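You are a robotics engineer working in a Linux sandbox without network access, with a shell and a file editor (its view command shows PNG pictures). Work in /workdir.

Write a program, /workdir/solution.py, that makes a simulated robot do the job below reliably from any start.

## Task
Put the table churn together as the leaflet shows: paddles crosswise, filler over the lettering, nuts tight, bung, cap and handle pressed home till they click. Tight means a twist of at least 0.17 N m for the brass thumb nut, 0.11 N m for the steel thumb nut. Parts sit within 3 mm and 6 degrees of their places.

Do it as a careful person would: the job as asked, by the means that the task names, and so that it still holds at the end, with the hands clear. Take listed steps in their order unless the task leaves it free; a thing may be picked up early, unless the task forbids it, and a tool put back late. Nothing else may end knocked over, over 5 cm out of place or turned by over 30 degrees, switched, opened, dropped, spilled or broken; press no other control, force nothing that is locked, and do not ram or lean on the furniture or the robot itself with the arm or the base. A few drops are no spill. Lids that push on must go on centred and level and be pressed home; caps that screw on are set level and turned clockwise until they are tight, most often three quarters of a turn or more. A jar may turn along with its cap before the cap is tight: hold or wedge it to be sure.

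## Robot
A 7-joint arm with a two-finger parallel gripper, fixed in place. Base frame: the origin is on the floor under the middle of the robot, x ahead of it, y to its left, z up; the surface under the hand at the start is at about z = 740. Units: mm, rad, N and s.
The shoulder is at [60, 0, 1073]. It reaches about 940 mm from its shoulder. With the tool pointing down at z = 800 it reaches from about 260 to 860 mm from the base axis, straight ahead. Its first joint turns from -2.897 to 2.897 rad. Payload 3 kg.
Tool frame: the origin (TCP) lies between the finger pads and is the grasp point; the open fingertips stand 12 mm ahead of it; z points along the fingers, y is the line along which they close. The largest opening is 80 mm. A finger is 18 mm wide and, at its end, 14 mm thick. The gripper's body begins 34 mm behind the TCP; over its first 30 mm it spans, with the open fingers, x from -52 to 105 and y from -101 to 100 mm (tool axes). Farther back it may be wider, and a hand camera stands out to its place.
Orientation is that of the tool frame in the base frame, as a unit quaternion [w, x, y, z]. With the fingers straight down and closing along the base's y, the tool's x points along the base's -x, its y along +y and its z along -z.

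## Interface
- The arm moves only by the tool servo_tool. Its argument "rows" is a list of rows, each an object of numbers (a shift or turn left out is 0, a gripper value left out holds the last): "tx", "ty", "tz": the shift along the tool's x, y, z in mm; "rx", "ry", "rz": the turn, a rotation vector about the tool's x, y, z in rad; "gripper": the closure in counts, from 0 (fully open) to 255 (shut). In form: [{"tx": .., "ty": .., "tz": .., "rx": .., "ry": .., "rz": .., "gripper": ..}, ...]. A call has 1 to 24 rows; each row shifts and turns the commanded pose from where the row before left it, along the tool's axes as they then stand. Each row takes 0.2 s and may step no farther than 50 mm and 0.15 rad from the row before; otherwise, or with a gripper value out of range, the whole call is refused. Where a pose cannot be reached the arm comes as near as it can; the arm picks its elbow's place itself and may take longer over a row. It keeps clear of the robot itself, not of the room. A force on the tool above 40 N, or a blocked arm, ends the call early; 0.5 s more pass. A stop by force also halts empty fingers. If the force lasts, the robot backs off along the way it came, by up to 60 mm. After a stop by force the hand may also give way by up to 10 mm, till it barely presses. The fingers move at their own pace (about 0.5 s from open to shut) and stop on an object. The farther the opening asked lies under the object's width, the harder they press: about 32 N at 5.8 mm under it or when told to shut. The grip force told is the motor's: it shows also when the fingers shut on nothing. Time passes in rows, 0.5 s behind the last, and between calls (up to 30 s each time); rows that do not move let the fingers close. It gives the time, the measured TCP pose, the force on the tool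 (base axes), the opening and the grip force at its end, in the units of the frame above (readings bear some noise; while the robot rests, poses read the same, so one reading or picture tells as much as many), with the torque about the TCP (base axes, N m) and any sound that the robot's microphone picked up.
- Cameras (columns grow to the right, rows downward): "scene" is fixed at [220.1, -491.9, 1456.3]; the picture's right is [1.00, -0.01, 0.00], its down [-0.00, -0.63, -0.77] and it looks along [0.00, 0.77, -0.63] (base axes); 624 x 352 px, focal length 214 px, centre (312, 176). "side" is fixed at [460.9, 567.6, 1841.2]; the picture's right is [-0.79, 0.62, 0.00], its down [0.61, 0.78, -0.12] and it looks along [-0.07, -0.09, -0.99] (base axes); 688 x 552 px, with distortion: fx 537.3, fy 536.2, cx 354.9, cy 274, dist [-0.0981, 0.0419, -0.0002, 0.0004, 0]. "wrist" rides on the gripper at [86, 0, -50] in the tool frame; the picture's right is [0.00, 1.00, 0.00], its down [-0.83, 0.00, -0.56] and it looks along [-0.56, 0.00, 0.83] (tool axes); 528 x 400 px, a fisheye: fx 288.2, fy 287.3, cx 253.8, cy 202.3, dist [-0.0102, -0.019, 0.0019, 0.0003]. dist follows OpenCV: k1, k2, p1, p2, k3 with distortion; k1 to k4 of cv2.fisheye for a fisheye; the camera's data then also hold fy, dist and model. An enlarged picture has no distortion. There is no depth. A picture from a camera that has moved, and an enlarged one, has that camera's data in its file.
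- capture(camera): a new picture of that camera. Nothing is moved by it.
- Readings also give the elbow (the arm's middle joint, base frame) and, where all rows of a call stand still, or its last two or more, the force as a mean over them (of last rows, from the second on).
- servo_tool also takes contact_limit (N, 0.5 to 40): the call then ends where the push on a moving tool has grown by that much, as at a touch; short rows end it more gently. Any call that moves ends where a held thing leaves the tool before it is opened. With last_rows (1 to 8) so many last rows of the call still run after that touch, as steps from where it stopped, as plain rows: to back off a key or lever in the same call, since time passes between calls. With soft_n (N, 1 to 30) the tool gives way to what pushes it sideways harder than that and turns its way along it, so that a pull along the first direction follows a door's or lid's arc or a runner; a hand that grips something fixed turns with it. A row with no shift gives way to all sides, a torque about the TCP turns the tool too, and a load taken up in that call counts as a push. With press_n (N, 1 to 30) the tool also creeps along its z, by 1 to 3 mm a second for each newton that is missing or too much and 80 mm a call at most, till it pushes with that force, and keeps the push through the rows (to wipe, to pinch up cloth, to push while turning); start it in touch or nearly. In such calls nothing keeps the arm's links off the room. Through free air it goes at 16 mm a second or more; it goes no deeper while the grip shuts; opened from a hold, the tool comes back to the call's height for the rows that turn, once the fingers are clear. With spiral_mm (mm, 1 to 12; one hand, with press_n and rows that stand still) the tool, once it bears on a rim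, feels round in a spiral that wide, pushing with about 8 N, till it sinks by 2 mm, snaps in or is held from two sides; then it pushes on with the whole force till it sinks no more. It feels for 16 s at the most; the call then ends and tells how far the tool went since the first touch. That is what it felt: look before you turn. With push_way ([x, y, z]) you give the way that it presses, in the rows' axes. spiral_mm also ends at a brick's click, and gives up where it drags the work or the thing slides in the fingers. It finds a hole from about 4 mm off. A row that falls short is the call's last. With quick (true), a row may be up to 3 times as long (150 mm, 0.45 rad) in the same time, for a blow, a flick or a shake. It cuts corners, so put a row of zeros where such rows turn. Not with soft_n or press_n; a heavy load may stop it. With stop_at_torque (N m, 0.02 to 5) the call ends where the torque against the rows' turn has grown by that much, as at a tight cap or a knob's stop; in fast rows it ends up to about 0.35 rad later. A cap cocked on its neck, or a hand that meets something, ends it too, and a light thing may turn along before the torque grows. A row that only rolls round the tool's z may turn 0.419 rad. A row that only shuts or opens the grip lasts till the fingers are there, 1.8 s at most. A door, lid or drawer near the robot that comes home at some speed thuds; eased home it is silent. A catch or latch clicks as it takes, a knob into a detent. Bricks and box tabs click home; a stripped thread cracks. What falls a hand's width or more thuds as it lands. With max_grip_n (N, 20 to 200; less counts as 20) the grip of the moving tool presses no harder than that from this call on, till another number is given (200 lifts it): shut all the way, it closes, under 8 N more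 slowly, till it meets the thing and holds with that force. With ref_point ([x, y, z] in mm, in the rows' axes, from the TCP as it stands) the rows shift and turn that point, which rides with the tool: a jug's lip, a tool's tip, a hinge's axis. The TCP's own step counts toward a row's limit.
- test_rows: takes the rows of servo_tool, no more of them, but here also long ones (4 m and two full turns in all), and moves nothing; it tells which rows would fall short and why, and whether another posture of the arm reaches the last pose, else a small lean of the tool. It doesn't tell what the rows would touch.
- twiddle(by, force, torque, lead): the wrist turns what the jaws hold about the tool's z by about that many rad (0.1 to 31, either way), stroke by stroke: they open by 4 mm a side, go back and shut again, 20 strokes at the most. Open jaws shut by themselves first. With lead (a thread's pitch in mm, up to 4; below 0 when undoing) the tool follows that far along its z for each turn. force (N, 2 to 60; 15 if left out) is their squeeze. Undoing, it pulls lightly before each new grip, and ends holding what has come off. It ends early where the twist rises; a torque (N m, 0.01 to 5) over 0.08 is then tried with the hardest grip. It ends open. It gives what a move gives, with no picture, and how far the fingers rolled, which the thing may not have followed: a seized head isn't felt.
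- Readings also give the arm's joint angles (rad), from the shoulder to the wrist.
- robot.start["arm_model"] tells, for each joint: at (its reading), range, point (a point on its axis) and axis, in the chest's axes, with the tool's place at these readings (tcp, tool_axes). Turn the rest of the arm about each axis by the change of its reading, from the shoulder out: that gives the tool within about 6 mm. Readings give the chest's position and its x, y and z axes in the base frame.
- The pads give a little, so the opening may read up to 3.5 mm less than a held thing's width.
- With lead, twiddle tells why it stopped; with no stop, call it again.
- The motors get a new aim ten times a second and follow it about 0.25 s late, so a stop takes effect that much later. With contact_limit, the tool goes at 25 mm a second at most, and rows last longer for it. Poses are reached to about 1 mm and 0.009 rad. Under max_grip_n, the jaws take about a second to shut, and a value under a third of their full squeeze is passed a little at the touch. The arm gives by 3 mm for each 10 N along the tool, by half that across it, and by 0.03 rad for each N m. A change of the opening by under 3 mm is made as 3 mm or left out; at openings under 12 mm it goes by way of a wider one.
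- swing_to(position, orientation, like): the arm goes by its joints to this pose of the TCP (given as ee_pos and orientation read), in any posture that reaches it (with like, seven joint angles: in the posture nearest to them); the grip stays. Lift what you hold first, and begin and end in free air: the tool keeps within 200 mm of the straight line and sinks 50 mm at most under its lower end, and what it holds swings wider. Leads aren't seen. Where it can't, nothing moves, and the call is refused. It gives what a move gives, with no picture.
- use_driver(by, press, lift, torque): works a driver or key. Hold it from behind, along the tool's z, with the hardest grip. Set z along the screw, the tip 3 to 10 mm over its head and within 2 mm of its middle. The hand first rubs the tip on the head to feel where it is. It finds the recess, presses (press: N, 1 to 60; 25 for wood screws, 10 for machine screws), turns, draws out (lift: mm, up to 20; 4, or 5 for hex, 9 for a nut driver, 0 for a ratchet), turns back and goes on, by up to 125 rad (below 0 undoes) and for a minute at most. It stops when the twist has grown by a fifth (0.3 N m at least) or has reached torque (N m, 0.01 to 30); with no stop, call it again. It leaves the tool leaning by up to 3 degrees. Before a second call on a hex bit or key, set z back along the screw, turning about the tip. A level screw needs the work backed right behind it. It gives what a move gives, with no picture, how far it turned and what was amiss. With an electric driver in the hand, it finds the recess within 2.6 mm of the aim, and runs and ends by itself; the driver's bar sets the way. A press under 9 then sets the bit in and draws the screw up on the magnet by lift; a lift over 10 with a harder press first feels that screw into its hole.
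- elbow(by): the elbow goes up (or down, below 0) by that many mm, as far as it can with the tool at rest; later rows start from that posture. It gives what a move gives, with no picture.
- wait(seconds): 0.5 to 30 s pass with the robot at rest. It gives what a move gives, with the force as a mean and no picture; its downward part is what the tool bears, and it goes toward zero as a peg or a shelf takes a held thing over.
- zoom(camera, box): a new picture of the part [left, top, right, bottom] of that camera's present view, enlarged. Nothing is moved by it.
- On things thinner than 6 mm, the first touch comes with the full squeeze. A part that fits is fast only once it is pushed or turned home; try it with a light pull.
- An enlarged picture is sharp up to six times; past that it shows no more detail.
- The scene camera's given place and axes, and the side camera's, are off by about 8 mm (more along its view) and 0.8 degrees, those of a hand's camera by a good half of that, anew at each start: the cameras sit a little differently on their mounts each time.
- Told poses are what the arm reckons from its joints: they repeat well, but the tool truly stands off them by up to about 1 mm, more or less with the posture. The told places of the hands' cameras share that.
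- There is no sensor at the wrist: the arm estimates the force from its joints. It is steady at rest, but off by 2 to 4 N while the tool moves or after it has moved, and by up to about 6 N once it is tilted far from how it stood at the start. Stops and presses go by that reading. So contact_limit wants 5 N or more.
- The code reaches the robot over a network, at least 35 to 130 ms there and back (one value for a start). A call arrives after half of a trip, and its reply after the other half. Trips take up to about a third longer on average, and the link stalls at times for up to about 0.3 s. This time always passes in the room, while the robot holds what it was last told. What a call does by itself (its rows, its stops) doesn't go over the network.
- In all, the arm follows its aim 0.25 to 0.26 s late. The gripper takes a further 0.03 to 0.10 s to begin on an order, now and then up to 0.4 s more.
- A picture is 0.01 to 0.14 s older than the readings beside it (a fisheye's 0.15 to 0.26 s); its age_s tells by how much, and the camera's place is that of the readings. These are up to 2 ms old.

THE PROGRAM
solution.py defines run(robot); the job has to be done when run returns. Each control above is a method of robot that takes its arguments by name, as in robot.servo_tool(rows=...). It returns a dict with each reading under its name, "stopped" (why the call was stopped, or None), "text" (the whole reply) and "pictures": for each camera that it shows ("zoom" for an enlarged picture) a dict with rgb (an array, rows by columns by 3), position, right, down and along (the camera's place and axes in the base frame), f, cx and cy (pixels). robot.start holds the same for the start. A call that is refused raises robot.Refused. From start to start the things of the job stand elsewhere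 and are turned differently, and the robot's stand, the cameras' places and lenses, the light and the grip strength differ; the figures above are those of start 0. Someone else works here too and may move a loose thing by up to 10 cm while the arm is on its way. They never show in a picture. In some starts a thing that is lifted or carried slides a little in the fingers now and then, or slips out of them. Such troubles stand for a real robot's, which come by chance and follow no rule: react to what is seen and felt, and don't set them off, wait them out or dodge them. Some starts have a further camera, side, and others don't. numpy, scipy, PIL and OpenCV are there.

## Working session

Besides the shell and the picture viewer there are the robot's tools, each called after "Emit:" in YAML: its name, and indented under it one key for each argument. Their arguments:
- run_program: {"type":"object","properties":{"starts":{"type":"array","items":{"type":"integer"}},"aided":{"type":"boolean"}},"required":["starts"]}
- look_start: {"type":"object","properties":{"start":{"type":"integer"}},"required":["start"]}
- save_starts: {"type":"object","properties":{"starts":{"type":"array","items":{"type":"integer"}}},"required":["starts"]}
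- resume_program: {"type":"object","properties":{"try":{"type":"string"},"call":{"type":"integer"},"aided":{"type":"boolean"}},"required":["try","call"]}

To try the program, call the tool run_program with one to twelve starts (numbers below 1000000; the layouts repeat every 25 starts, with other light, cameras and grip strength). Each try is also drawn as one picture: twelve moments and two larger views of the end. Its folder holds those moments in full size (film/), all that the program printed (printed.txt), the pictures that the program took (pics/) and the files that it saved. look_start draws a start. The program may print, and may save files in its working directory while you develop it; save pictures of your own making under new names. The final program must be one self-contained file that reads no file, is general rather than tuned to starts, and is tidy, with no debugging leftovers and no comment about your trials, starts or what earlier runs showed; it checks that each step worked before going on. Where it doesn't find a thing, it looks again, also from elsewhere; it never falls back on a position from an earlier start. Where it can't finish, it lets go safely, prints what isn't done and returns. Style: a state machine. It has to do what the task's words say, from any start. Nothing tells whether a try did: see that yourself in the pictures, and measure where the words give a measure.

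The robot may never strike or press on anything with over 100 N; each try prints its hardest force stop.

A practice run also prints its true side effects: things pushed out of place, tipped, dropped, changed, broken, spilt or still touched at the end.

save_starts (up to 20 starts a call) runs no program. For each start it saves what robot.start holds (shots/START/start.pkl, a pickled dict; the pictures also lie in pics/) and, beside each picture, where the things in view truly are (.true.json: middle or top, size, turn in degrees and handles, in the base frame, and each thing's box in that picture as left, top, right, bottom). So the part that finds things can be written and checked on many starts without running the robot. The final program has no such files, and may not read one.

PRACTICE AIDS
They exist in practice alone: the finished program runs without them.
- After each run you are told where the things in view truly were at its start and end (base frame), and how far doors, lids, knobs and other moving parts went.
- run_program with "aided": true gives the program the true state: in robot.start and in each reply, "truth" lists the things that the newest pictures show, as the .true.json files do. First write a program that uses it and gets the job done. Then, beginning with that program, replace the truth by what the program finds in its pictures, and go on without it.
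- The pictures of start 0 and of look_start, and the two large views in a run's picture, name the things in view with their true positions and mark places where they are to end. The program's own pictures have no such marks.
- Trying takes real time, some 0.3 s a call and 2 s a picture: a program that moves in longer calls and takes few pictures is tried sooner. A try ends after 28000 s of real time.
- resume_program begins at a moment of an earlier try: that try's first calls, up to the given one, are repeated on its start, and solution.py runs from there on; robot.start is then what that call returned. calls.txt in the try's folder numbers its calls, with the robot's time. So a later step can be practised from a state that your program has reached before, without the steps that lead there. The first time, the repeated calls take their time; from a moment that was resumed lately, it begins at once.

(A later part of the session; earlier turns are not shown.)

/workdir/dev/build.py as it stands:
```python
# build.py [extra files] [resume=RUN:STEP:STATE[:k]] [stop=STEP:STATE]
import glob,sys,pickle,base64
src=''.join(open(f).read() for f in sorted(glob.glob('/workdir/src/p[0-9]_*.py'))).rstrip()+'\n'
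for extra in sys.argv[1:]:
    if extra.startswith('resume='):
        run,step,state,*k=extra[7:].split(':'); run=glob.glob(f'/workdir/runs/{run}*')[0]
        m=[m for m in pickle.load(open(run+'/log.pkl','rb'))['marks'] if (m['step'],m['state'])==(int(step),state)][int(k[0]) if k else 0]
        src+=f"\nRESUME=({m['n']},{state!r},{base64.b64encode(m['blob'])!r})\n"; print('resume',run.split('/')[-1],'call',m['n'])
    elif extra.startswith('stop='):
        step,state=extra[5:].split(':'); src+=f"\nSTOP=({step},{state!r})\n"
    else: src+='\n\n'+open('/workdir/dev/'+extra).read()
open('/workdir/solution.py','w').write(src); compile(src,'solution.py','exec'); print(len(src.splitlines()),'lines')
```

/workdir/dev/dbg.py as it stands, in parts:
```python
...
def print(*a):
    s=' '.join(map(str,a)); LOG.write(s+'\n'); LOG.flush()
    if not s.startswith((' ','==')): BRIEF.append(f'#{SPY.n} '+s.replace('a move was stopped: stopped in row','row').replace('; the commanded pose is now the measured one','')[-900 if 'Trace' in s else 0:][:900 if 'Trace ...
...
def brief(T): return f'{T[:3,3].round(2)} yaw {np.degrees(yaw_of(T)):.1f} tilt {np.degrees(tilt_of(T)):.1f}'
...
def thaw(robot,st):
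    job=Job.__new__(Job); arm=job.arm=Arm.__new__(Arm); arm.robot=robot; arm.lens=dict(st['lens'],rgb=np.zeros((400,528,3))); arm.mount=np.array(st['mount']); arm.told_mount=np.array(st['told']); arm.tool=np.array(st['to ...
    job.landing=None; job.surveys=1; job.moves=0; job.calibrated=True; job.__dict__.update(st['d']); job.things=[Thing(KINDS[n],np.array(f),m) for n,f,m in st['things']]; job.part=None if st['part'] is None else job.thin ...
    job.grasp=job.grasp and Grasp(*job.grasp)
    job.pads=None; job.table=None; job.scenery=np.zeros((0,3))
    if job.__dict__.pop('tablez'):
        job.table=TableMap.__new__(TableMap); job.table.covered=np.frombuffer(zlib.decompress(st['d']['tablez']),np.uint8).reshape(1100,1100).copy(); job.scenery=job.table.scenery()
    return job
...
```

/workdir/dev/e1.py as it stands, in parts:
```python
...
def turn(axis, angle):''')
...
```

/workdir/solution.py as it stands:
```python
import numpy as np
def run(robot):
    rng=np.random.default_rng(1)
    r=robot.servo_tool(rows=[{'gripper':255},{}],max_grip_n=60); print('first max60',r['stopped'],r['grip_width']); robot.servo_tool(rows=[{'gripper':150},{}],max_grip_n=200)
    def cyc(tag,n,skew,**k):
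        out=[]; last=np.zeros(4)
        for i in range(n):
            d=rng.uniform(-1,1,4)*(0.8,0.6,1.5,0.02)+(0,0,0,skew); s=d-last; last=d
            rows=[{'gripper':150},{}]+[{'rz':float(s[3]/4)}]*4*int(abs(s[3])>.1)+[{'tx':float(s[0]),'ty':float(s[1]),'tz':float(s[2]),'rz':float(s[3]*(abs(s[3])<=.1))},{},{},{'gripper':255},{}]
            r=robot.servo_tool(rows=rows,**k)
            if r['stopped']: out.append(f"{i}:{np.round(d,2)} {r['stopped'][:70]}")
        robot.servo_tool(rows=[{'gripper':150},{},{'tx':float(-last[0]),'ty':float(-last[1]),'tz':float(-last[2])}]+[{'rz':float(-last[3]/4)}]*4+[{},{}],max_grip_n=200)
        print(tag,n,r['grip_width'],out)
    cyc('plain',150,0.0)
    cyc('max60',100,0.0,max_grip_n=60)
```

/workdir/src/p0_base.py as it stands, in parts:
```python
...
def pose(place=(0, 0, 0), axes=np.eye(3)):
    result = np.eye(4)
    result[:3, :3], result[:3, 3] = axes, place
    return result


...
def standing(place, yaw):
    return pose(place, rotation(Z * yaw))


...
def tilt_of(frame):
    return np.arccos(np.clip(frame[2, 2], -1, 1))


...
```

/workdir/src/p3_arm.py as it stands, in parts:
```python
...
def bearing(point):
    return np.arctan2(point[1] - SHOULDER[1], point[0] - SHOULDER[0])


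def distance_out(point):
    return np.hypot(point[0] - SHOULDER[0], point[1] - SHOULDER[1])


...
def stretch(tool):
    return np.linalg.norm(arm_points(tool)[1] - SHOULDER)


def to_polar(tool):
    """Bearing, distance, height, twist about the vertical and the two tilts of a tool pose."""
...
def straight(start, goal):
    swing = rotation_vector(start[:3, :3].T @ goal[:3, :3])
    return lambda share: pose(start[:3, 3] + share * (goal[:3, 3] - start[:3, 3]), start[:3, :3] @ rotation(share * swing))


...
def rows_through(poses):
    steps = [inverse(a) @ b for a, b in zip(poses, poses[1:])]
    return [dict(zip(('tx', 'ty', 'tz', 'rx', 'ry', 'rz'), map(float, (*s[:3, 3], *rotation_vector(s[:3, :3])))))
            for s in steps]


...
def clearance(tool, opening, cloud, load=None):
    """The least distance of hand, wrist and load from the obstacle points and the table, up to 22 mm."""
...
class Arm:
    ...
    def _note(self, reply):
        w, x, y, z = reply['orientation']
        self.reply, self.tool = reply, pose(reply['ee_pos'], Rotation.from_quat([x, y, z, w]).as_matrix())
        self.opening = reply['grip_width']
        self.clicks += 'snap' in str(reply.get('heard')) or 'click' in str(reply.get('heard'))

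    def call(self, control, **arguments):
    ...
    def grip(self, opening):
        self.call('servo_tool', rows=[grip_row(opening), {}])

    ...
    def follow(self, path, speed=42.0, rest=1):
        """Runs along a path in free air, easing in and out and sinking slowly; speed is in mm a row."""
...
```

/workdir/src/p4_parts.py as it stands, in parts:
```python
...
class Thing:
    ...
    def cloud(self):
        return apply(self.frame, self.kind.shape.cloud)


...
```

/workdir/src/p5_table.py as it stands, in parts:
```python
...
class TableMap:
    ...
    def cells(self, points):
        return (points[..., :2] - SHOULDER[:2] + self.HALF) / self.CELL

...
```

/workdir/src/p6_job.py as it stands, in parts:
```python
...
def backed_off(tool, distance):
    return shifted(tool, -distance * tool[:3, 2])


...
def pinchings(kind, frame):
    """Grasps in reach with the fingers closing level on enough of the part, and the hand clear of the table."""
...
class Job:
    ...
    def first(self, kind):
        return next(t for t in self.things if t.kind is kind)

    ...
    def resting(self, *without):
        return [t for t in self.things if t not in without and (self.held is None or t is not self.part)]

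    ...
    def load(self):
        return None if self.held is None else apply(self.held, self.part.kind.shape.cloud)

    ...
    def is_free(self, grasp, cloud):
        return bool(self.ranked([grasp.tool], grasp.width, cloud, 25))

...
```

Emit:
resume_program:
  try: "055_start126"
  call: 115

```text
start 126: the program ran to its end; ended at 844 s after 254 calls; force stops 3, the hardest at 108 N; side effects: none; picture: runs/066_start126/film.png
truly, at the start (base frame, mm): churn crock middle [502.0, 382.0, 804.0], turned -32.0 degrees; churn spindle middle [498.0, 596.0, 821.0], turned -32.0 degrees; churn paddle middle [292.0, 585.0, 752.0], turned 34.0 degrees; churn paddle middle [350.0, 318.0, 752.0], turned 100.0 degrees; paddle collar middle [191.0, 568.0, 747.0], turned 80.0 degrees; churn lid middle [872.0, 172.0, 767.0], turned -152.0 degrees; churn pinion middle [436.0, 621.0, 750.0], turned 62.0 degrees; crank wheel middle [687.0, 322.0, 760.0], turned 88.0 degrees; brass thumb nut middle [460.0, 265.0, 747.0], turned -47.0 degrees; brass thumb nut middle [609.0, 447.0, 747.0], turned 171.0 degrees; spindle cap middle [356.0, 526.0, 748.0], turned 166.0 degrees; steel thumb nut middle [553.0, 145.0, 746.0], turned -19.0 degrees; crank handle middle [602.0, 118.0, 750.0], turned 130.0 degrees; filler bung middle [656.0, 466.0, 752.0], turned 141.0 degrees
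truly, at the end (base frame, mm): churn crock middle [502.0, 382.0, 804.0], turned -32.0 degrees; churn spindle middle [502.0, 382.0, 824.0], turned -32.0 degrees; churn paddle middle [292.0, 585.0, 752.0], turned 34.0 degrees; churn paddle middle [350.0, 314.0, 752.0], turned 99.0 degrees; paddle collar middle [191.0, 568.0, 747.0], turned 80.0 degrees; churn lid middle [872.0, 172.0, 767.0], turned -152.0 degrees; churn pinion middle [436.0, 621.0, 750.0], turned 62.0 degrees; crank wheel middle [687.0, 322.0, 760.0], turned 88.0 degrees; brass thumb nut middle [460.0, 265.0, 747.0], turned -47.0 degrees; brass thumb nut middle [609.0, 447.0, 747.0], turned 171.0 degrees; spindle cap middle [356.0, 526.0, 748.0], turned 166.0 degrees; steel thumb nut middle [553.0, 145.0, 746.0], turned -19.0 degrees; crank handle middle [602.0, 118.0, 750.0], turned 130.0 degrees; filler bung middle [656.0, 466.0, 752.0], turned 141.0 degrees; spindle holder middle [501.0, 598.0, 749.0], turned -47.0 degrees
first max60 stopped in row 2: the force on the tool passed its limit at 100 N (the readings are from after the stop); the commanded pose is now the measured one 23.0
plain 150 22.5 ['10:[ 0.23  0.42  0.28 -0.01] stopped in row 6: the force on the tool passed its limit at 40 N (the ', '14:[ 0.57  0.43  1.13 -0.  ] stopped in row 6: the force on the tool passed its limit at 108 N (the']
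max60 100 22.5 []
```

```bash
cd /workdir/dev; cat > r6.py <<'E'
def run(robot):
    rng=np.random.default_rng(2)
    arm=Arm.__new__(Arm); arm.robot=robot; arm.clicks=0; arm._note(robot.start); base=arm.tool
    r=arm.call('servo_tool',rows=[{'gripper':255},{}],max_grip_n=20); print('first max20',r['stopped'],r['grip_width'],r['grasp_force'])
    r=arm.call('servo_tool',rows=[{'gripper':255},{}],max_grip_n=200); print(' then full',r['stopped'],r['grip_width'],r['grasp_force'])
    arm.grip(33)
    def cyc(tag,n,T,**k):
        out=[]; arm.follow(straight(arm.tool,T),rest=3); fz=[]
        for i in range(n):
            d=rng.uniform(-1,1,4)*(0.8,0.6,1.5,0.02); G=T@pose(d[:3])@turn(Z,d[3])
            r=arm.call('servo_tool',rows=[{'gripper':150},{}]+rows_through([arm.tool,G])+[{},{},{'gripper':255},{}],**k); fz.append(r['wrist_force'][2])
            if r['stopped']: out.append(f"{i}:{np.round(d,2)} {r['stopped'].split(' at ')[-1][:6]}")
        print(tag,n,r['grip_width'],np.round(np.percentile(fz,(50,99)),1),out); arm.call('servo_tool',rows=[{'gripper':150},{}],max_grip_n=200)
    cyc('askew max20',300,base,max_grip_n=20)
    P=base[:3,3]; cyc('square lean',300,standing(P,np.radians(29))@pose(-P)@base)
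    cyc('askew plain',200,base)
E
python3 build.py r6.py
```

```text
2214 lines
```

Emit:
resume_program:
  try: "055_start126"
  call: 115

```text
start 126: the program ran to its end; ended at 2234 s after 809 calls; force stops 19, the hardest at 323 N; side effects: none; picture: runs/067_start126/film.png
truly, at the start (base frame, mm): churn crock middle [502.0, 382.0, 804.0], turned -32.0 degrees; churn spindle middle [498.0, 596.0, 821.0], turned -32.0 degrees; churn paddle middle [292.0, 585.0, 752.0], turned 34.0 degrees; churn paddle middle [350.0, 318.0, 752.0], turned 100.0 degrees; paddle collar middle [191.0, 568.0, 747.0], turned 80.0 degrees; churn lid middle [872.0, 172.0, 767.0], turned -152.0 degrees; churn pinion middle [436.0, 621.0, 750.0], turned 62.0 degrees; crank wheel middle [687.0, 322.0, 760.0], turned 88.0 degrees; brass thumb nut middle [460.0, 265.0, 747.0], turned -47.0 degrees; brass thumb nut middle [609.0, 447.0, 747.0], turned 171.0 degrees; spindle cap middle [356.0, 526.0, 748.0], turned 166.0 degrees; steel thumb nut middle [553.0, 145.0, 746.0], turned -19.0 degrees; crank handle middle [602.0, 118.0, 750.0], turned 130.0 degrees; filler bung middle [656.0, 466.0, 752.0], turned 141.0 degrees
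truly, at the end (base frame, mm): churn crock middle [504.0, 382.0, 804.0], turned -31.0 degrees; churn spindle middle [504.0, 382.0, 824.0], turned -31.0 degrees; churn paddle middle [292.0, 585.0, 752.0], turned 34.0 degrees; churn paddle middle [338.0, 282.0, 752.0], turned 72.0 degrees; paddle collar middle [191.0, 568.0, 747.0], turned 80.0 degrees; churn lid middle [872.0, 172.0, 767.0], turned -152.0 degrees; churn pinion middle [436.0, 621.0, 750.0], turned 62.0 degrees; crank wheel middle [687.0, 322.0, 760.0], turned 88.0 degrees; brass thumb nut middle [460.0, 265.0, 747.0], turned -47.0 degrees; brass thumb nut middle [609.0, 447.0, 747.0], turned 171.0 degrees; spindle cap middle [356.0, 526.0, 748.0], turned 166.0 degrees; steel thumb nut middle [553.0, 145.0, 746.0], turned -19.0 degrees; crank handle middle [602.0, 118.0, 750.0], turned 130.0 degrees; filler bung middle [656.0, 466.0, 752.0], turned 141.0 degrees; spindle holder middle [501.0, 598.0, 749.0], turned -47.0 degrees
first max20 None 23.0 16.8
 then full None 23.0 36.8
askew max20 300 23.0 [1.9 5. ] ['11:[ 0.31 -0.19  0.07 -0.01] 40 N (', '28:[-0.07  0.2   1.21  0.01] 57 N (', '82:[ 0.26  0.42  0.48 -0.01] 53 N (', '89:[-0.35  0.23 -0.1  -0.01] 44 N (', '169:[ 0.78 -0.45 -0.29  0.01] 40 N (', '296:[ 0.41  0.52  0.64 -0.02] 40 N (']
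square lean 300 22.5 [2.2 4.7] ['2:[0.71 0.28 0.65 0.  ] 53 N (', '78:[0.08 0.04 0.54 0.  ] 124 N ']
askew plain 200 8.1 [2.7 6.5] ['40:[-0.65  0.37 -0.3   0.01] 56 N (', '60:[-0.12  0.59 -0.05  0.01] 50 N (', '80:[ 0.5   0.38 -0.03  0.02] 323 N ', '81:[ 0.58 -0.46  1.39 -0.  ] 46 N (', '90:[0.51 0.54 0.57 0.01] 40 N (', '118:[-0.41 -0.17 -0.19  0.01] 80 N (', '145:[ 0.23  0.23  0.53 -0.01] 249 N ', '151:[-0.69  0.2   0.38  0.  ] 118 N ', '158:[-0.04 -0.35  0.07  0.  ] 165 N ', '189:[ 0.59  0.55 -0.36 -0.  ] 94 N (', '195:[-0.46 -0.59 -0.09  0.02] 69 N (']
```

```bash
cd /workdir/dev; ls *.py | tr '\n' ' '; sed -n 1,100p ../src/p4_parts.py | cut -c1-200; grep -n "^[A-Z_, ]* = " ../src/p1_shapes.py | cut -c1-200; grep -n "def lid_shape" -A22 ../src/p1_shapes.py
```

```text
base0.py build.py cheat.py clean_v1.py clean_v2.py dbg.py drift.py drop.py e1.py e2.py e3.py e4.py e5.py e6.py e7.py e8.py e9.py ed.py falls.py hd.py jam.py lay.py lean.py lib.py libold.py lint.py m1.py m10.py m11.py m2.py m3.py m4.py m5.py m6.py m7.py m8.py m9.py meas_lib.py nuts.py plan.py probe.py qs.py r1.py r2.py r3.py r4.py r5.py r6.py real.py realold.py t1.py t2.py t3.py t4.py t5.py t_c59.py t_cap.py t_conf.py t_drop.py t_dry.py t_f3.py t_f4.py t_f5.py t_fa.py t_foot.py t_foot2.py t_hop.py t_lean.py t_ls.py t_ls2.py t_ls3.py t_ls4.py t_ly.py t_n57.py t_n57b.py t_n57c.py t_n57d.py t_pin.py t_pin2.py t_pin3.py t_pin4.py t_post.py t_post2.py t_post3.py t_s39.py t_s39b.py t_seq.py t_sp.py t_sp2.py t_st.py tu1.py tu2.py tune.py views.py w1.py w2.py x1.py x2.py x3.py x4.py x5.py x6.py zm.py # ---------------------------------------------------------------- the parts and the leaflet's steps

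@dataclass
class Pinch:
    """The line or face on which a leaning hand may take a part; with no axis to close along, it is round there."""
    low: tuple
    high: tuple
    width: float
    axis: np.ndarray = None
    play: float = 0.0       # how far off that axis the fingers may close on an upright part
    floor: float = 0.0      # the height of the part's own shoulder that the fingertips have to clear

    def points(self):
        return np.array(list(product(*[spaced(a, b, 1) for a, b in zip(self.low, self.high)])))


@dataclass(eq=False)
class Kind:
    """A sort of part and how it is gripped, in its own axes."""
    name: str
    shape: Shape
    tint: tuple             # of its main body, against the table's colour
    area: float             # that it covers on the table
    symmetry: int = 0       # how often it matches itself in a turn; 0 if it is round
    width: float = 0.0      # between the fingers, for a grip from straight above
    grip: tuple = (0, 0)    # (x, z) of the tool's point in that grip
    grip_turns: int = 24    # how many ways round the fingers may take it so
    pinches: tuple = ()
    falls: tuple = ()       # (pitch, roll) of the other attitudes in which it comes to rest
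    likeness: tuple = ()    # changes of pose after which it looks nearly the same

    def turns(self, count):
        """So many turns to the full circle, as far as they differ for this kind."""
        return around(max(1, count // self.symmetry), 2 * np.pi / self.symmetry) if self.symmetry else np.zeros(1)


def end_pinch(shape):
    """Takes a lying part from end to end."""
    return Pinch((-4, -4, shape.middle[2]), (4, 4, shape.middle[2]), shape.high[2], Z)


def round_kind(name, shape, tint, area, width, grip, waist, falls, likeness=()):
    pinches = Pinch((0, 0, waist[0]), (0, 0, waist[1]), width), end_pinch(shape)
    return Kind(name, shape, tint, area, 0, width, (0, grip), 24, pinches, falls, likeness)


def nut_kind(name, radius, height, tint, area, grip):
    return round_kind(name, nut_shape(radius, height), tint, area, round(2 * radius - 0.6, 1), grip, (3, height),
                      (ON_SIDE, ON_HEAD), (pose(height * Z) @ turn(X, np.pi),))


PALE_WOOD, DARK_WOOD, BRASS, STEEL = (0.16, 0.3, -0.1), (0.46, 0.32, -0.9), (0.25, 0.65, -0.5), (0.03, 0.03, -0.4)
ON_SIDE, ON_HEAD = (QUARTER, 0), (np.pi, 0)
ON_HOLDER = (1.7, 0), (1.7, 0.8)    # the attitudes of a lying spindle with its foot on the holder
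CROCK = Kind('crock', crock_shape(), (0.5, 0.42, -0.9), 14000, 2)
HOLDER = Kind('spindle holder', holder_shape(), (0.3, 0.28, -0.45), 3700, 4)
SPINDLE = Kind('spindle', spindle_shape(), STEEL, 400, 4, 10, (0, 128), 4,
               tuple(Pinch((0, 0, z - 10), (0, 0, z + 10), 12.5) for z in (120, 85, 50)),
               ((1.61, 0),), (pose(158 * Z) @ turn(X, np.pi), *[turn(Z, a) for a in (-0.5, -0.25, 0.25, 0.5, 0.8)]))
PADDLE = Kind('paddle', paddle_shape(), PALE_WOOD, 1300, 2, 24, (0, 22), 2,
              (Pinch((0, 0, 6), (0, 0, 24), 24, Y, 0.5),
               *[Pinch((26 * side, 0, 0), (50 * side, 0, 24), 8, Y) for side in (-1, 1)],
               *[Pinch((26 * side, -4, 12), (50 * side, 4, 12), 24, Z) for side in (-1, 1)]),
              ((QUARTER, QUARTER), (QUARTER, QUARTER + 0.16), (QUARTER, QUARTER - 0.16), ON_SIDE))
LID = Kind('lid', lid_shape(), PALE_WOOD, 13500, 1, 26, (30, 21.5), 2,
           (*[Pinch((15 * side, 0, 10), (35 * side, 0, BAR_TOP), 26, Y, 0, DISC_TOP) for side in (-1, 1)],
            Pinch((0, POST_Y, 24), (0, POST_Y, 41), 8, None, 0, BAR_TOP)))
WHEEL = Kind('wheel', wheel_shape(), (0.8, 0.15, -1.0), 3600, 1, 20, (0, 22), 2,
             (Pinch((0, 0, 8), (0, 0, WHEEL_HUB), 20, Y, 0.5, 6.5),), (), tuple(turn(Z, a) for a in around(4)[1:]))
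PINION = Kind('pinion', pinion_shape(), BRASS, 600, 4, 21, (0, 22), 24,
              (Pinch((0, 0, 0), (0, 0, 20), 21, None, 0, 8), end_pinch(pinion_shape())),
              (ON_SIDE, (QUARTER, 0.17), (QUARTER, 0.35), ON_HEAD), (turn(Z, -np.pi / 6), turn(Z, np.pi / 6)))
BRASS_NUT = nut_kind('brass nut', 11.45, 14, BRASS, 420, 16)
STEEL_NUT = nut_kind('steel nut', 10.45, 12, STEEL, 370, 15)
COLLAR = round_kind('collar', collar_shape(), DARK_WOOD, 550, 25.8, 15, (0, 14), (ON_SIDE,))
BUNG = round_kind('bung', bung_shape(), PALE_WOOD, 680, 29, 24, (8, 23), (ON_SIDE, ON_HEAD, (0.98, 0)))
CAP = round_kind('cap', cap_shape(), (0.2, 0.1, -1.3), 280, 18, 16, (0, 13.5), (ON_SIDE, ON_HEAD, (2.6, 0)))
HANDLE = round_kind('handle', handle_shape(), DARK_WOOD, 800, 21, 35, (24, 37), ((1.46, 0),))
STUD = stud_shape()


@dataclass(eq=False)
class Thing:
    kind: Kind
    frame: np.ndarray
    mounted: bool = False
    slack: float = 0.0      # the turns that a nut still has to make to its seat

    @property
    def place(self):
        return self.frame[:3, 3]

    @property
    def cloud(self):
        return apply(self.frame, self.kind.shape.cloud)


class Finish(Enum):
    REST = auto()       # set down on its seat
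    SLIDE = auto()      # let go on the spindle, to slide down to its seat
115:THROUGH = (-50, 200)
116:SQUARE_BORE = Block((-5.4, 5.4), (-5.4, 5.4), THROUGH)
117:STUD_X, STUD_TOP, RIM, BEARING_TOP = 78.0, 128.0, 98.2, 25.8
118:SPINDLE_LENGTH, FLANGE = 152.0, (18.5, 21.5)
119:BAR_TOP, LUG_TOP, DISC_TOP, FILLER_Y, POST_Y, POST_BOSS, POST_TOP = 21.7, 11.6, 7.6, -37.2, 46.0, 22.0, 53.0
120:WHEEL_HUB, CRANK_X, CRANK_BOSS, CRANK_TOP = 19.7, 27.6, 24.0, 40.0
183:def lid_shape():
184-    middle = Round(7.7, THROUGH)
185-    shape = Shape(4, Round(61.8, (0, DISC_TOP), bores=(middle, Round(11.3, THROUGH, y=FILLER_Y))),
186-                  Block((-66, 66), (-13, 13), (7, BAR_TOP), (middle,)),
187-                  Block((-90, -62), (-13, 13), (0, LUG_TOP)), Block((62, 90), (-13, 13), (0, LUG_TOP)),
188-                  Round(9, (7, POST_BOSS), y=POST_Y), Round(4, (21, 41), y=POST_Y), Round(2.9, (40, POST_TOP), y=POST_Y))
189-    shape.ring(61.8, DISC_TOP)
190-    shape.line(*[(66 * a, 13 * b, BAR_TOP) for a, b in ((1, 1), (-1, 1), (-1, -1), (1, -1), (1, 1))])
191-    for side in (-1, 1):
192-        shape.line((-59, 13 * side, DISC_TOP), (59, 13 * side, DISC_TOP))
193-        shape.line(*[(side * x, y, LUG_TOP) for x, y in ((66, -13), (90, -13), (90, 13), (66, 13))])
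194-    shape.pitch = 1.6
195-    for side in (-1, 1):
196-        shape.ring(3.7, LUG_TOP, x=side * STUD_X)
197-    shape.ring(7.7, BAR_TOP)
198-    shape.ring(11.3, DISC_TOP, y=FILLER_Y)
199-    shape.ring(9, POST_BOSS, y=POST_Y)
200-    shape.ring(9, DISC_TOP, y=POST_Y)
201-    shape.skin((4, 24), (4, 40), y=POST_Y)
202-    shape.skin((2.9, 43), (2.9, 52), y=POST_Y)
203-    return shape
204-
205-
```

```bash
cd /workdir/dev; cat ../src/p5_table.py | cut -c1-200; cat ed.py
```

```text
# ---------------------------------------------------------------- what lies on the table

def tints(colours, white):
    """Red over green, green over blue and lightness, as logarithms against the table's colour."""
    red, green, blue = np.moveaxis(np.log((colours + 8) / (white + 8)), -1, 0)
    return np.stack([red - green, green - blue, green], -1)


def table_white(views):
    pixels = np.vstack([cv2.blur(view.image, (5, 5))[:320:6, ::6].reshape(-1, 3) for view in views])
    return np.median(pixels[pixels[:, 2] > np.percentile(pixels[:, 2], 65)], 0)


def disc(radius):
    return cv2.getStructuringElement(cv2.MORPH_ELLIPSE, (2 * radius + 1,) * 2)


def bare_table(view, white):
    """The mask of the pixels that show the bare table."""
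    tint = tints(cv2.GaussianBlur(view.image, (0, 0), 1.0), white)
    slope = np.hypot(*np.gradient(tint[..., 2]))
    marked = (np.hypot(tint[..., 0], tint[..., 1]) > 0.15) | (tint[..., 2] < -0.9) | (slope > 0.035)
    height, width = marked.shape
    coarse = np.stack(np.meshgrid(np.arange(2, width, 4), np.arange(2, height, 4)), -1)
    open_view = view.shows(view.on_level(coarse, TABLE).reshape(-1, 3), margin=0).reshape(coarse.shape[:2])
    open_view = cv2.resize(cv2.erode(np.uint8(open_view), disc(3)), (width, height), interpolation=cv2.INTER_NEAREST)
    plain = open_view & (1 - cv2.morphologyEx(np.uint8(marked), cv2.MORPH_CLOSE, disc(3)))
    _, labels, stats, _ = cv2.connectedComponentsWithStats(plain, connectivity=4)
    return np.uint8(plain & (stats[labels, cv2.CC_STAT_AREA] > 7000))


class TableMap:
    """A grid over the table: what no view showed bare is covered, till a known thing explains it."""
    CELL, HALF = 2.0, 1100.0

    def __init__(self, views, white):
        bare = np.zeros((int(2 * self.HALF / self.CELL),) * 2, np.uint8)
        for view in views:
            corners = np.float32([(0, 0), (1, 0), (1, 1), (0, 1)]) * np.float32(view.image.shape[1::-1])
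            warp = cv2.getPerspectiveTransform(corners, np.float32(self.cells(view.on_level(corners, TABLE + 9))))
            bare |= cv2.warpPerspective(bare_table(view, white), warp, bare.shape, flags=cv2.INTER_NEAREST)
        _, labels = cv2.connectedComponents(bare, connectivity=4)
        self.covered = np.uint8(labels != np.bincount(labels[bare > 0], minlength=2).argmax())

    def cells(self, points):
        return (points[..., :2] - SHOULDER[:2] + self.HALF) / self.CELL

    def cover(self, points, grid=None):
        """Whether the table is covered at each of the points."""
        cells = np.clip(np.round(self.cells(points)).astype(int), 0, len(self.covered) - 1)
        return (self.covered if grid is None else grid)[cells[..., 1], cells[..., 0]] > 0

    def patches(self, at_edges=False):
        """The points of each covered patch in reach that is small enough to be a part; at_edges adds bumps on larger ones."""
        covered = cv2.morphologyEx(self.covered, cv2.MORPH_OPEN, disc(1))
        if at_edges:
            covered = cv2.morphologyEx(covered & ~cv2.morphologyEx(covered, cv2.MORPH_OPEN, disc(38)), cv2.MORPH_OPEN, disc(3))
        _, labels, stats, _ = cv2.connectedComponentsWithStats(covered, connectivity=4)
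        areas, patches = stats[:, cv2.CC_STAT_AREA] * self.CELL ** 2, []
        for label in np.flatnonzero((70 < areas) & (areas < 45000)):
            flat = np.argwhere(labels == label)[:, ::-1] * self.CELL - self.HALF + SHOULDER[:2]
            patches.append(np.c_[flat, np.full(len(flat), TABLE)])
        return sorted((p for p in patches if 250 < distance_out(p.mean(0)) < 960), key=lambda p: bearing(p[0]))

    def explain(self, thing):
        hull = cv2.convexHull(np.round(self.cells(thing.cloud)).astype(np.int32))
        cv2.fillConvexPoly(self.covered, hull, 0)
        cv2.polylines(self.covered, [hull], True, 0, 7)

    def scenery(self):
        """Points over whatever else stands on the table, taken to rise steeply from its front edge."""
        distances = spaced(300, 1080, 7)
        points = np.array([place_at(a, distances[:, None]) for a in spaced(-np.pi, np.pi, 0.018)])
        grid = self.covered
        for operation, radius in ((cv2.MORPH_OPEN, 2), (cv2.MORPH_CLOSE, 12), (cv2.MORPH_OPEN, 6)):
            grid = cv2.morphologyEx(grid, operation, disc(radius))
        covered = self.cover(points, grid)
        depth = distances - np.maximum.accumulate(np.where(covered, -np.inf, distances), axis=1)
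        top = points[covered & (depth < 280)] + np.minimum(10 + 1.4 * depth[covered & (depth < 280)], 270)[:, None] * Z
        return np.vstack([top, points[covered & (depth < 10)] + 5 * Z])


def footprint(thing):
    """The table's cells under a thing."""
    cells = np.unique(np.round(thing.cloud[:, :2] / TableMap.CELL), axis=0)
    return np.c_[cells * TableMap.CELL, np.full(len(cells), TABLE)]


def tint_match(view, kind, frame, white):
    """From 0.6 to 1: how well the colour at that pose suits the kind."""
    points = apply(frame, kind.shape.patch)
    points = points[view.shows(points)]
    if len(points) < 6:
        return 0.6
    tint = tints(np.median(view.colours(view.project(points)[None])[0], 0), white)
    return 0.6 + 0.4 * np.exp(-0.5 * np.linalg.norm((tint - kind.tint) / (0.25, 0.3, 0.9)) ** 2)


def lettering(view, frame, others):
    """The share of blue on the crock's wall at its -y side, or None if the view doesn't face that."""
    ways = np.array([heading(a - QUARTER) for a in spaced(-0.55, 0.55, 0.015)])
    points = apply(frame, np.vstack([63.2 * ways + z * Z for z in spaced(18, 62, 1)]))
    shown = view.shows(points, [(CROCK.shape, frame), *others])
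    if shown.mean() < 0.5 or unit(view.camera[:3, 3] - points.mean(0)) @ frame[:3, 1] > -0.25:
        return None
    colours = view.colours(view.project(points[shown])[None])[0]
    return np.mean(tints(colours, np.median(colours, 0))[:, :2].sum(1) < -0.3)


def on_table(kind, frame):
    """The pose raised or lowered till the part touches the table."""
    return shifted(frame, (TABLE - apply(frame, kind.shape.cloud)[:, 2].min()) * Z)


def resting_poses(kind, place, pitch, roll):
    """The part in that attitude, turned all ways, with its middle over the place."""
    frame = turn(Y, pitch) @ turn(Z, roll)
    frame = on_table(kind, shifted(frame, -apply(frame, kind.shape.middle)))
    count = max(24, round(np.ptp(kind.shape.cloud, axis=0).max() * (0.6 if kind.symmetry < 2 else 1.2)))
    return [standing(place * (1, 1, 0), a) @ frame for a in (kind.turns(count) if pitch in (0, np.pi) else around(count))]


def freedom(kind, frame):
    """How far a fit may shift and turn a part that rests on the table."""
    if abs(frame[2, 2]) < 0.99:
        return (FREE, FREE, 4.0, 0.12, 0.12, 0.3) if kind is SPINDLE else (FREE, FREE, 1.0, 0.05, 0.05, 0.3)
    return FREE, FREE, 0.5, FIXED, FIXED, 1.0 if kind.symmetry else FIXED


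def locate_part(views, kind, starts, reach, spread, others):
    """Like locate, and then tells the part's pose from those that look nearly the same; one that explains more edges counts more."""
    best = locate(views, kind.shape, starts, reach, spread, others)
    rivals = [locate(views, kind.shape, [best[0] @ change], min(reach, 4), spread, others, count=2) for change in kind.likeness]
    return max([best, *rivals], key=lambda item: item[1] ** 2 * sum(len(view.edges(kind.shape, item[0], others)[0]) for view in views))


def recognise(view, kind, patch, white, others, fallen):
    """The best pose of that kind within the patch, and how well edges and colour bear it out."""
    reach = 55 if kind is SPINDLE else 7 + np.sqrt(max(len(patch) * TableMap.CELL ** 2 - 1.5 * kind.area, 0.003 * kind.area))
    attitudes = (ON_HOLDER if kind is SPINDLE else ((0, 0),)) + (kind.falls if fallen or kind is HANDLE else ())
    starts = [resting_poses(kind, patch.mean(0), *attitude) for attitude in attitudes]
    frame, agreed = max((locate_part([view], kind, poses, reach, freedom(kind, poses[0]), others) for poses in starts),
                        key=lambda item: item[1])
    return frame, agreed * tint_match(view, kind, frame, white)


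def sub(f,a,b):
    f=f if '/' in f else __import__('glob').glob(f'/workdir/src/{f}_*.py')[0]
    s=open(f).read(); assert s.count(a)==1,(f,s.count(a),a); open(f,'w').write(s.replace(a,b))
def between(f,a,b,new):
    f=f if '/' in f else __import__('glob').glob(f'/workdir/src/{f}_*.py')[0]
    s=open(f).read(); assert s.count(a)==1,(f,s.count(a),a); i=s.index(a); j=s.index(b,i+1) if b else len(s); open(f,'w').write(s[:i]+new+s[j:])
```

```bash
cd /workdir/dev; cat lib.py | head -30; cat > t_lid.py <<'E'
import sys,pickle,glob,time
src=''.join(open(f).read() for f in sorted(glob.glob('/workdir/src/p[0-9]_*.py'))); exec(src)
import os; os.chdir('/tmp'); _p=print; exec(open('/workdir/dev/dbg.py').read()); print=_p
L=pickle.load(open(glob.glob(f'/workdir/runs/{sys.argv[1]}*')[0]+'/log.pkl','rb'))
ms=[m for m in L['marks'] if (m['step'],m['state'])==(4,'find')]
im=None
for m in ms[:int(sys.argv[2])]:
    job=thaw(None,pickle.loads(m['blob'])); job.part=job.first(LID); F=job.part.frame
    print('call',m['n'],brief(F),'out',round(distance_out(F[:3,3])),'bearing',round(np.degrees(bearing(F[:3,3]))))
    G=list(pinchings(LID,F)); cloud=np.vstack([job.cloud(job.part),job.part.cloud])
    print(' pinchings',len(G),'free',sum(job.is_free(g,cloud) for g in G))
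    for g in sorted(G,key=lambda g:g.cost)[:12]:
        print('  w',g.width,'cost',round(g.cost),'lean',round(np.degrees(tilt_of(g.tool@DOWN))),'tw',round(to_polar(g.tool)[3],1),'str',round(stretch(g.tool)),round(stretch(backed_off(g.tool,25))),'scen',round(clearance(g.tool,g.width+PLAY,job.scenery),1),'things',round(clearance(g.tool,g.width+PLAY,np.vstack([t.cloud for t in job.resting(job.part)])),1),'self',round(clearance(g.tool,g.width+PLAY,job.part.cloud),1))
    if im is None:
        im=cv2.cvtColor(255-100*job.table.covered,cv2.COLOR_GRAY2BGR)
        for P,c in [(job.scenery,(0,0,255))]+[(t.cloud,(255,0,0)) for t in job.things]:
            for q in job.table.cells(P).astype(int): 
                if (0<=q).all() and (q<1100).all(): im[q[1],q[0]]=c
        cv2.imwrite('/workdir/dev/m.png',cv2.resize(im[::-1][50:650,550:1100],None,fx=1.5,fy=1.5))
E
python3 t_lid.py 056_start127 2
```

```text
import glob,pickle,sys,time,json
for f in sorted(glob.glob('/workdir/src/p[0-9]_*.py')): exec(compile(open(f).read(),f,'exec'))
def draw(view,items,k=1.5,others=()):
    im=cv2.resize(np.uint8(view.image),None,fx=k,fy=k,interpolation=cv2.INTER_CUBIC)
    for sh,T in items:
        P,uv,n=view.edges(sh,T,others)
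        if not len(P): continue
        off,st=view.nearest_edges(uv,n,3)
        for p,o,s in zip(uv,off,st): cv2.circle(im,tuple(np.int32(((p+.5)*k-.5)*16)),int(16*1.3),(0,90,255) if abs(o)<1.5 and s>.3 else (255,0,255),-1,cv2.LINE_AA,4)
    return im
def save(name,ims,cols,sz=None):
    if sz: ims=[cv2.resize(i,(sz,int(sz*i.shape[0]/i.shape[1])),interpolation=cv2.INTER_AREA) for i in ims]
    ims=list(ims)
    while len(ims)%cols: ims.append(np.zeros_like(ims[0]))
    cv2.imwrite(name,np.vstack([np.hstack(ims[i:i+cols]) for i in range(0,len(ims),cols)])[...,::-1])
def label(im,t): cv2.putText(im,t,(4,22),0,.7,(0,0,0),4); cv2.putText(im,t,(4,22),0,.7,(255,255,0),1); return im
NOM=pose((86,0,-50),squared_up(np.array([[0,1,0],[-.8269,0,-.5624],[-.5624,0,.8269]]).T))
def axes_of(pic):
    u,_,vt=np.linalg.svd(np.array([pic['right'],pic['down'],pic['along']],float).T); return u@vt
def oldviews(run,mount):
    L=pickle.load(open(f'/workdir/runs/{run}/log.pkl','rb'))
    return [View(e['pic'],pose(e['p'],axes_of(e['pic'])@NOM[:3,:3].T),e['w'],mount) for e in L]
def newviews(run):
    D=pickle.load(open(f'/workdir/runs/{run}/log.pkl','rb')); mount=D['mount'].copy()
    V=[View(e['pic'],e['tool'],e['w'],mount) for e in D['log']]
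    for v,e in zip(V,D['log']): v.tag=e['tag']; v.truth=e.get('truth',[])
    return V
def truths(V):
    T={}
    for v in V:
call 346 [853.7  281.42 740.47] yaw -76.1 tilt 0.0 out 842 bearing 20
 pinchings 14 free 0
  w 8 cost 43 lean 41 tw 0.0 str 711 690 scen 12.5 things 12.5 self 2.2
  w 8 cost 48 lean 46 tw 0.2 str 711 689 scen 4.4 things 4.4 self 0.0
  w 8 cost 49 lean 46 tw 0.0 str 709 686 scen 4.4 things 4.4 self 0.0
  w 8 cost 50 lean 46 tw -0.2 str 710 688 scen 4.4 things 3.1 self 0.0
  w 8 cost 53 lean 41 tw 3.2 str 711 690 scen 22.0 things 22.0 self 2.2
  w 8 cost 58 lean 46 tw 3.0 str 710 688 scen 22.0 things 3.1 self 2.3
  w 8 cost 58 lean 46 tw 3.2 str 709 686 scen 22.0 things 21.1 self 2.4
  w 8 cost 64 lean 50 tw 0.2 str 708 685 scen 3.1 things 3.1 self 0.0
  w 8 cost 64 lean 50 tw 3.0 str 710 687 scen 22.0 things -13.6 self 2.3
  w 8 cost 65 lean 50 tw 0.0 str 706 683 scen 3.1 things 3.1 self 0.0
  w 8 cost 65 lean 50 tw 3.2 str 708 685 scen 22.0 things 3.4 self 2.2
  w 8 cost 66 lean 50 tw -0.2 str 708 685 scen 3.1 things -11.6 self 0.0
call 384 [853.32 281.23 740.44] yaw -75.9 tilt 0.0 out 842 bearing 20
 pinchings 16 free 0
  w 8 cost 43 lean 41 tw 0.0 str 710 689 scen 12.5 things 12.5 self 2.3
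  w 8 cost 44 lean 41 tw -0.2 str 712 691 scen 12.5 things 12.5 self 2.3
  w 8 cost 48 lean 46 tw 0.2 str 710 688 scen 4.4 things 4.4 self 0.0
  w 8 cost 49 lean 46 tw 0.0 str 708 686 scen 4.4 things 4.4 self 0.0
  w 8 cost 50 lean 46 tw -0.2 str 710 688 scen 4.4 things 3.4 self 0.0
  w 8 cost 52 lean 41 tw 3.0 str 712 691 scen 22.0 things 22.0 self 2.3
  w 8 cost 53 lean 41 tw 3.2 str 710 689 scen 22.0 things 22.0 self 2.3
  w 8 cost 58 lean 46 tw 3.0 str 710 688 scen 22.0 things 3.4 self 2.3
  w 8 cost 58 lean 46 tw 3.2 str 708 686 scen 22.0 things 21.0 self 2.4
  w 8 cost 64 lean 50 tw 0.2 str 708 685 scen 3.1 things 3.1 self 0.0
  w 8 cost 64 lean 50 tw 3.0 str 709 686 scen 22.0 things -13.6 self 2.3
  w 8 cost 65 lean 50 tw 0.0 str 706 682 scen 3.1 things 3.1 self 0.0
```

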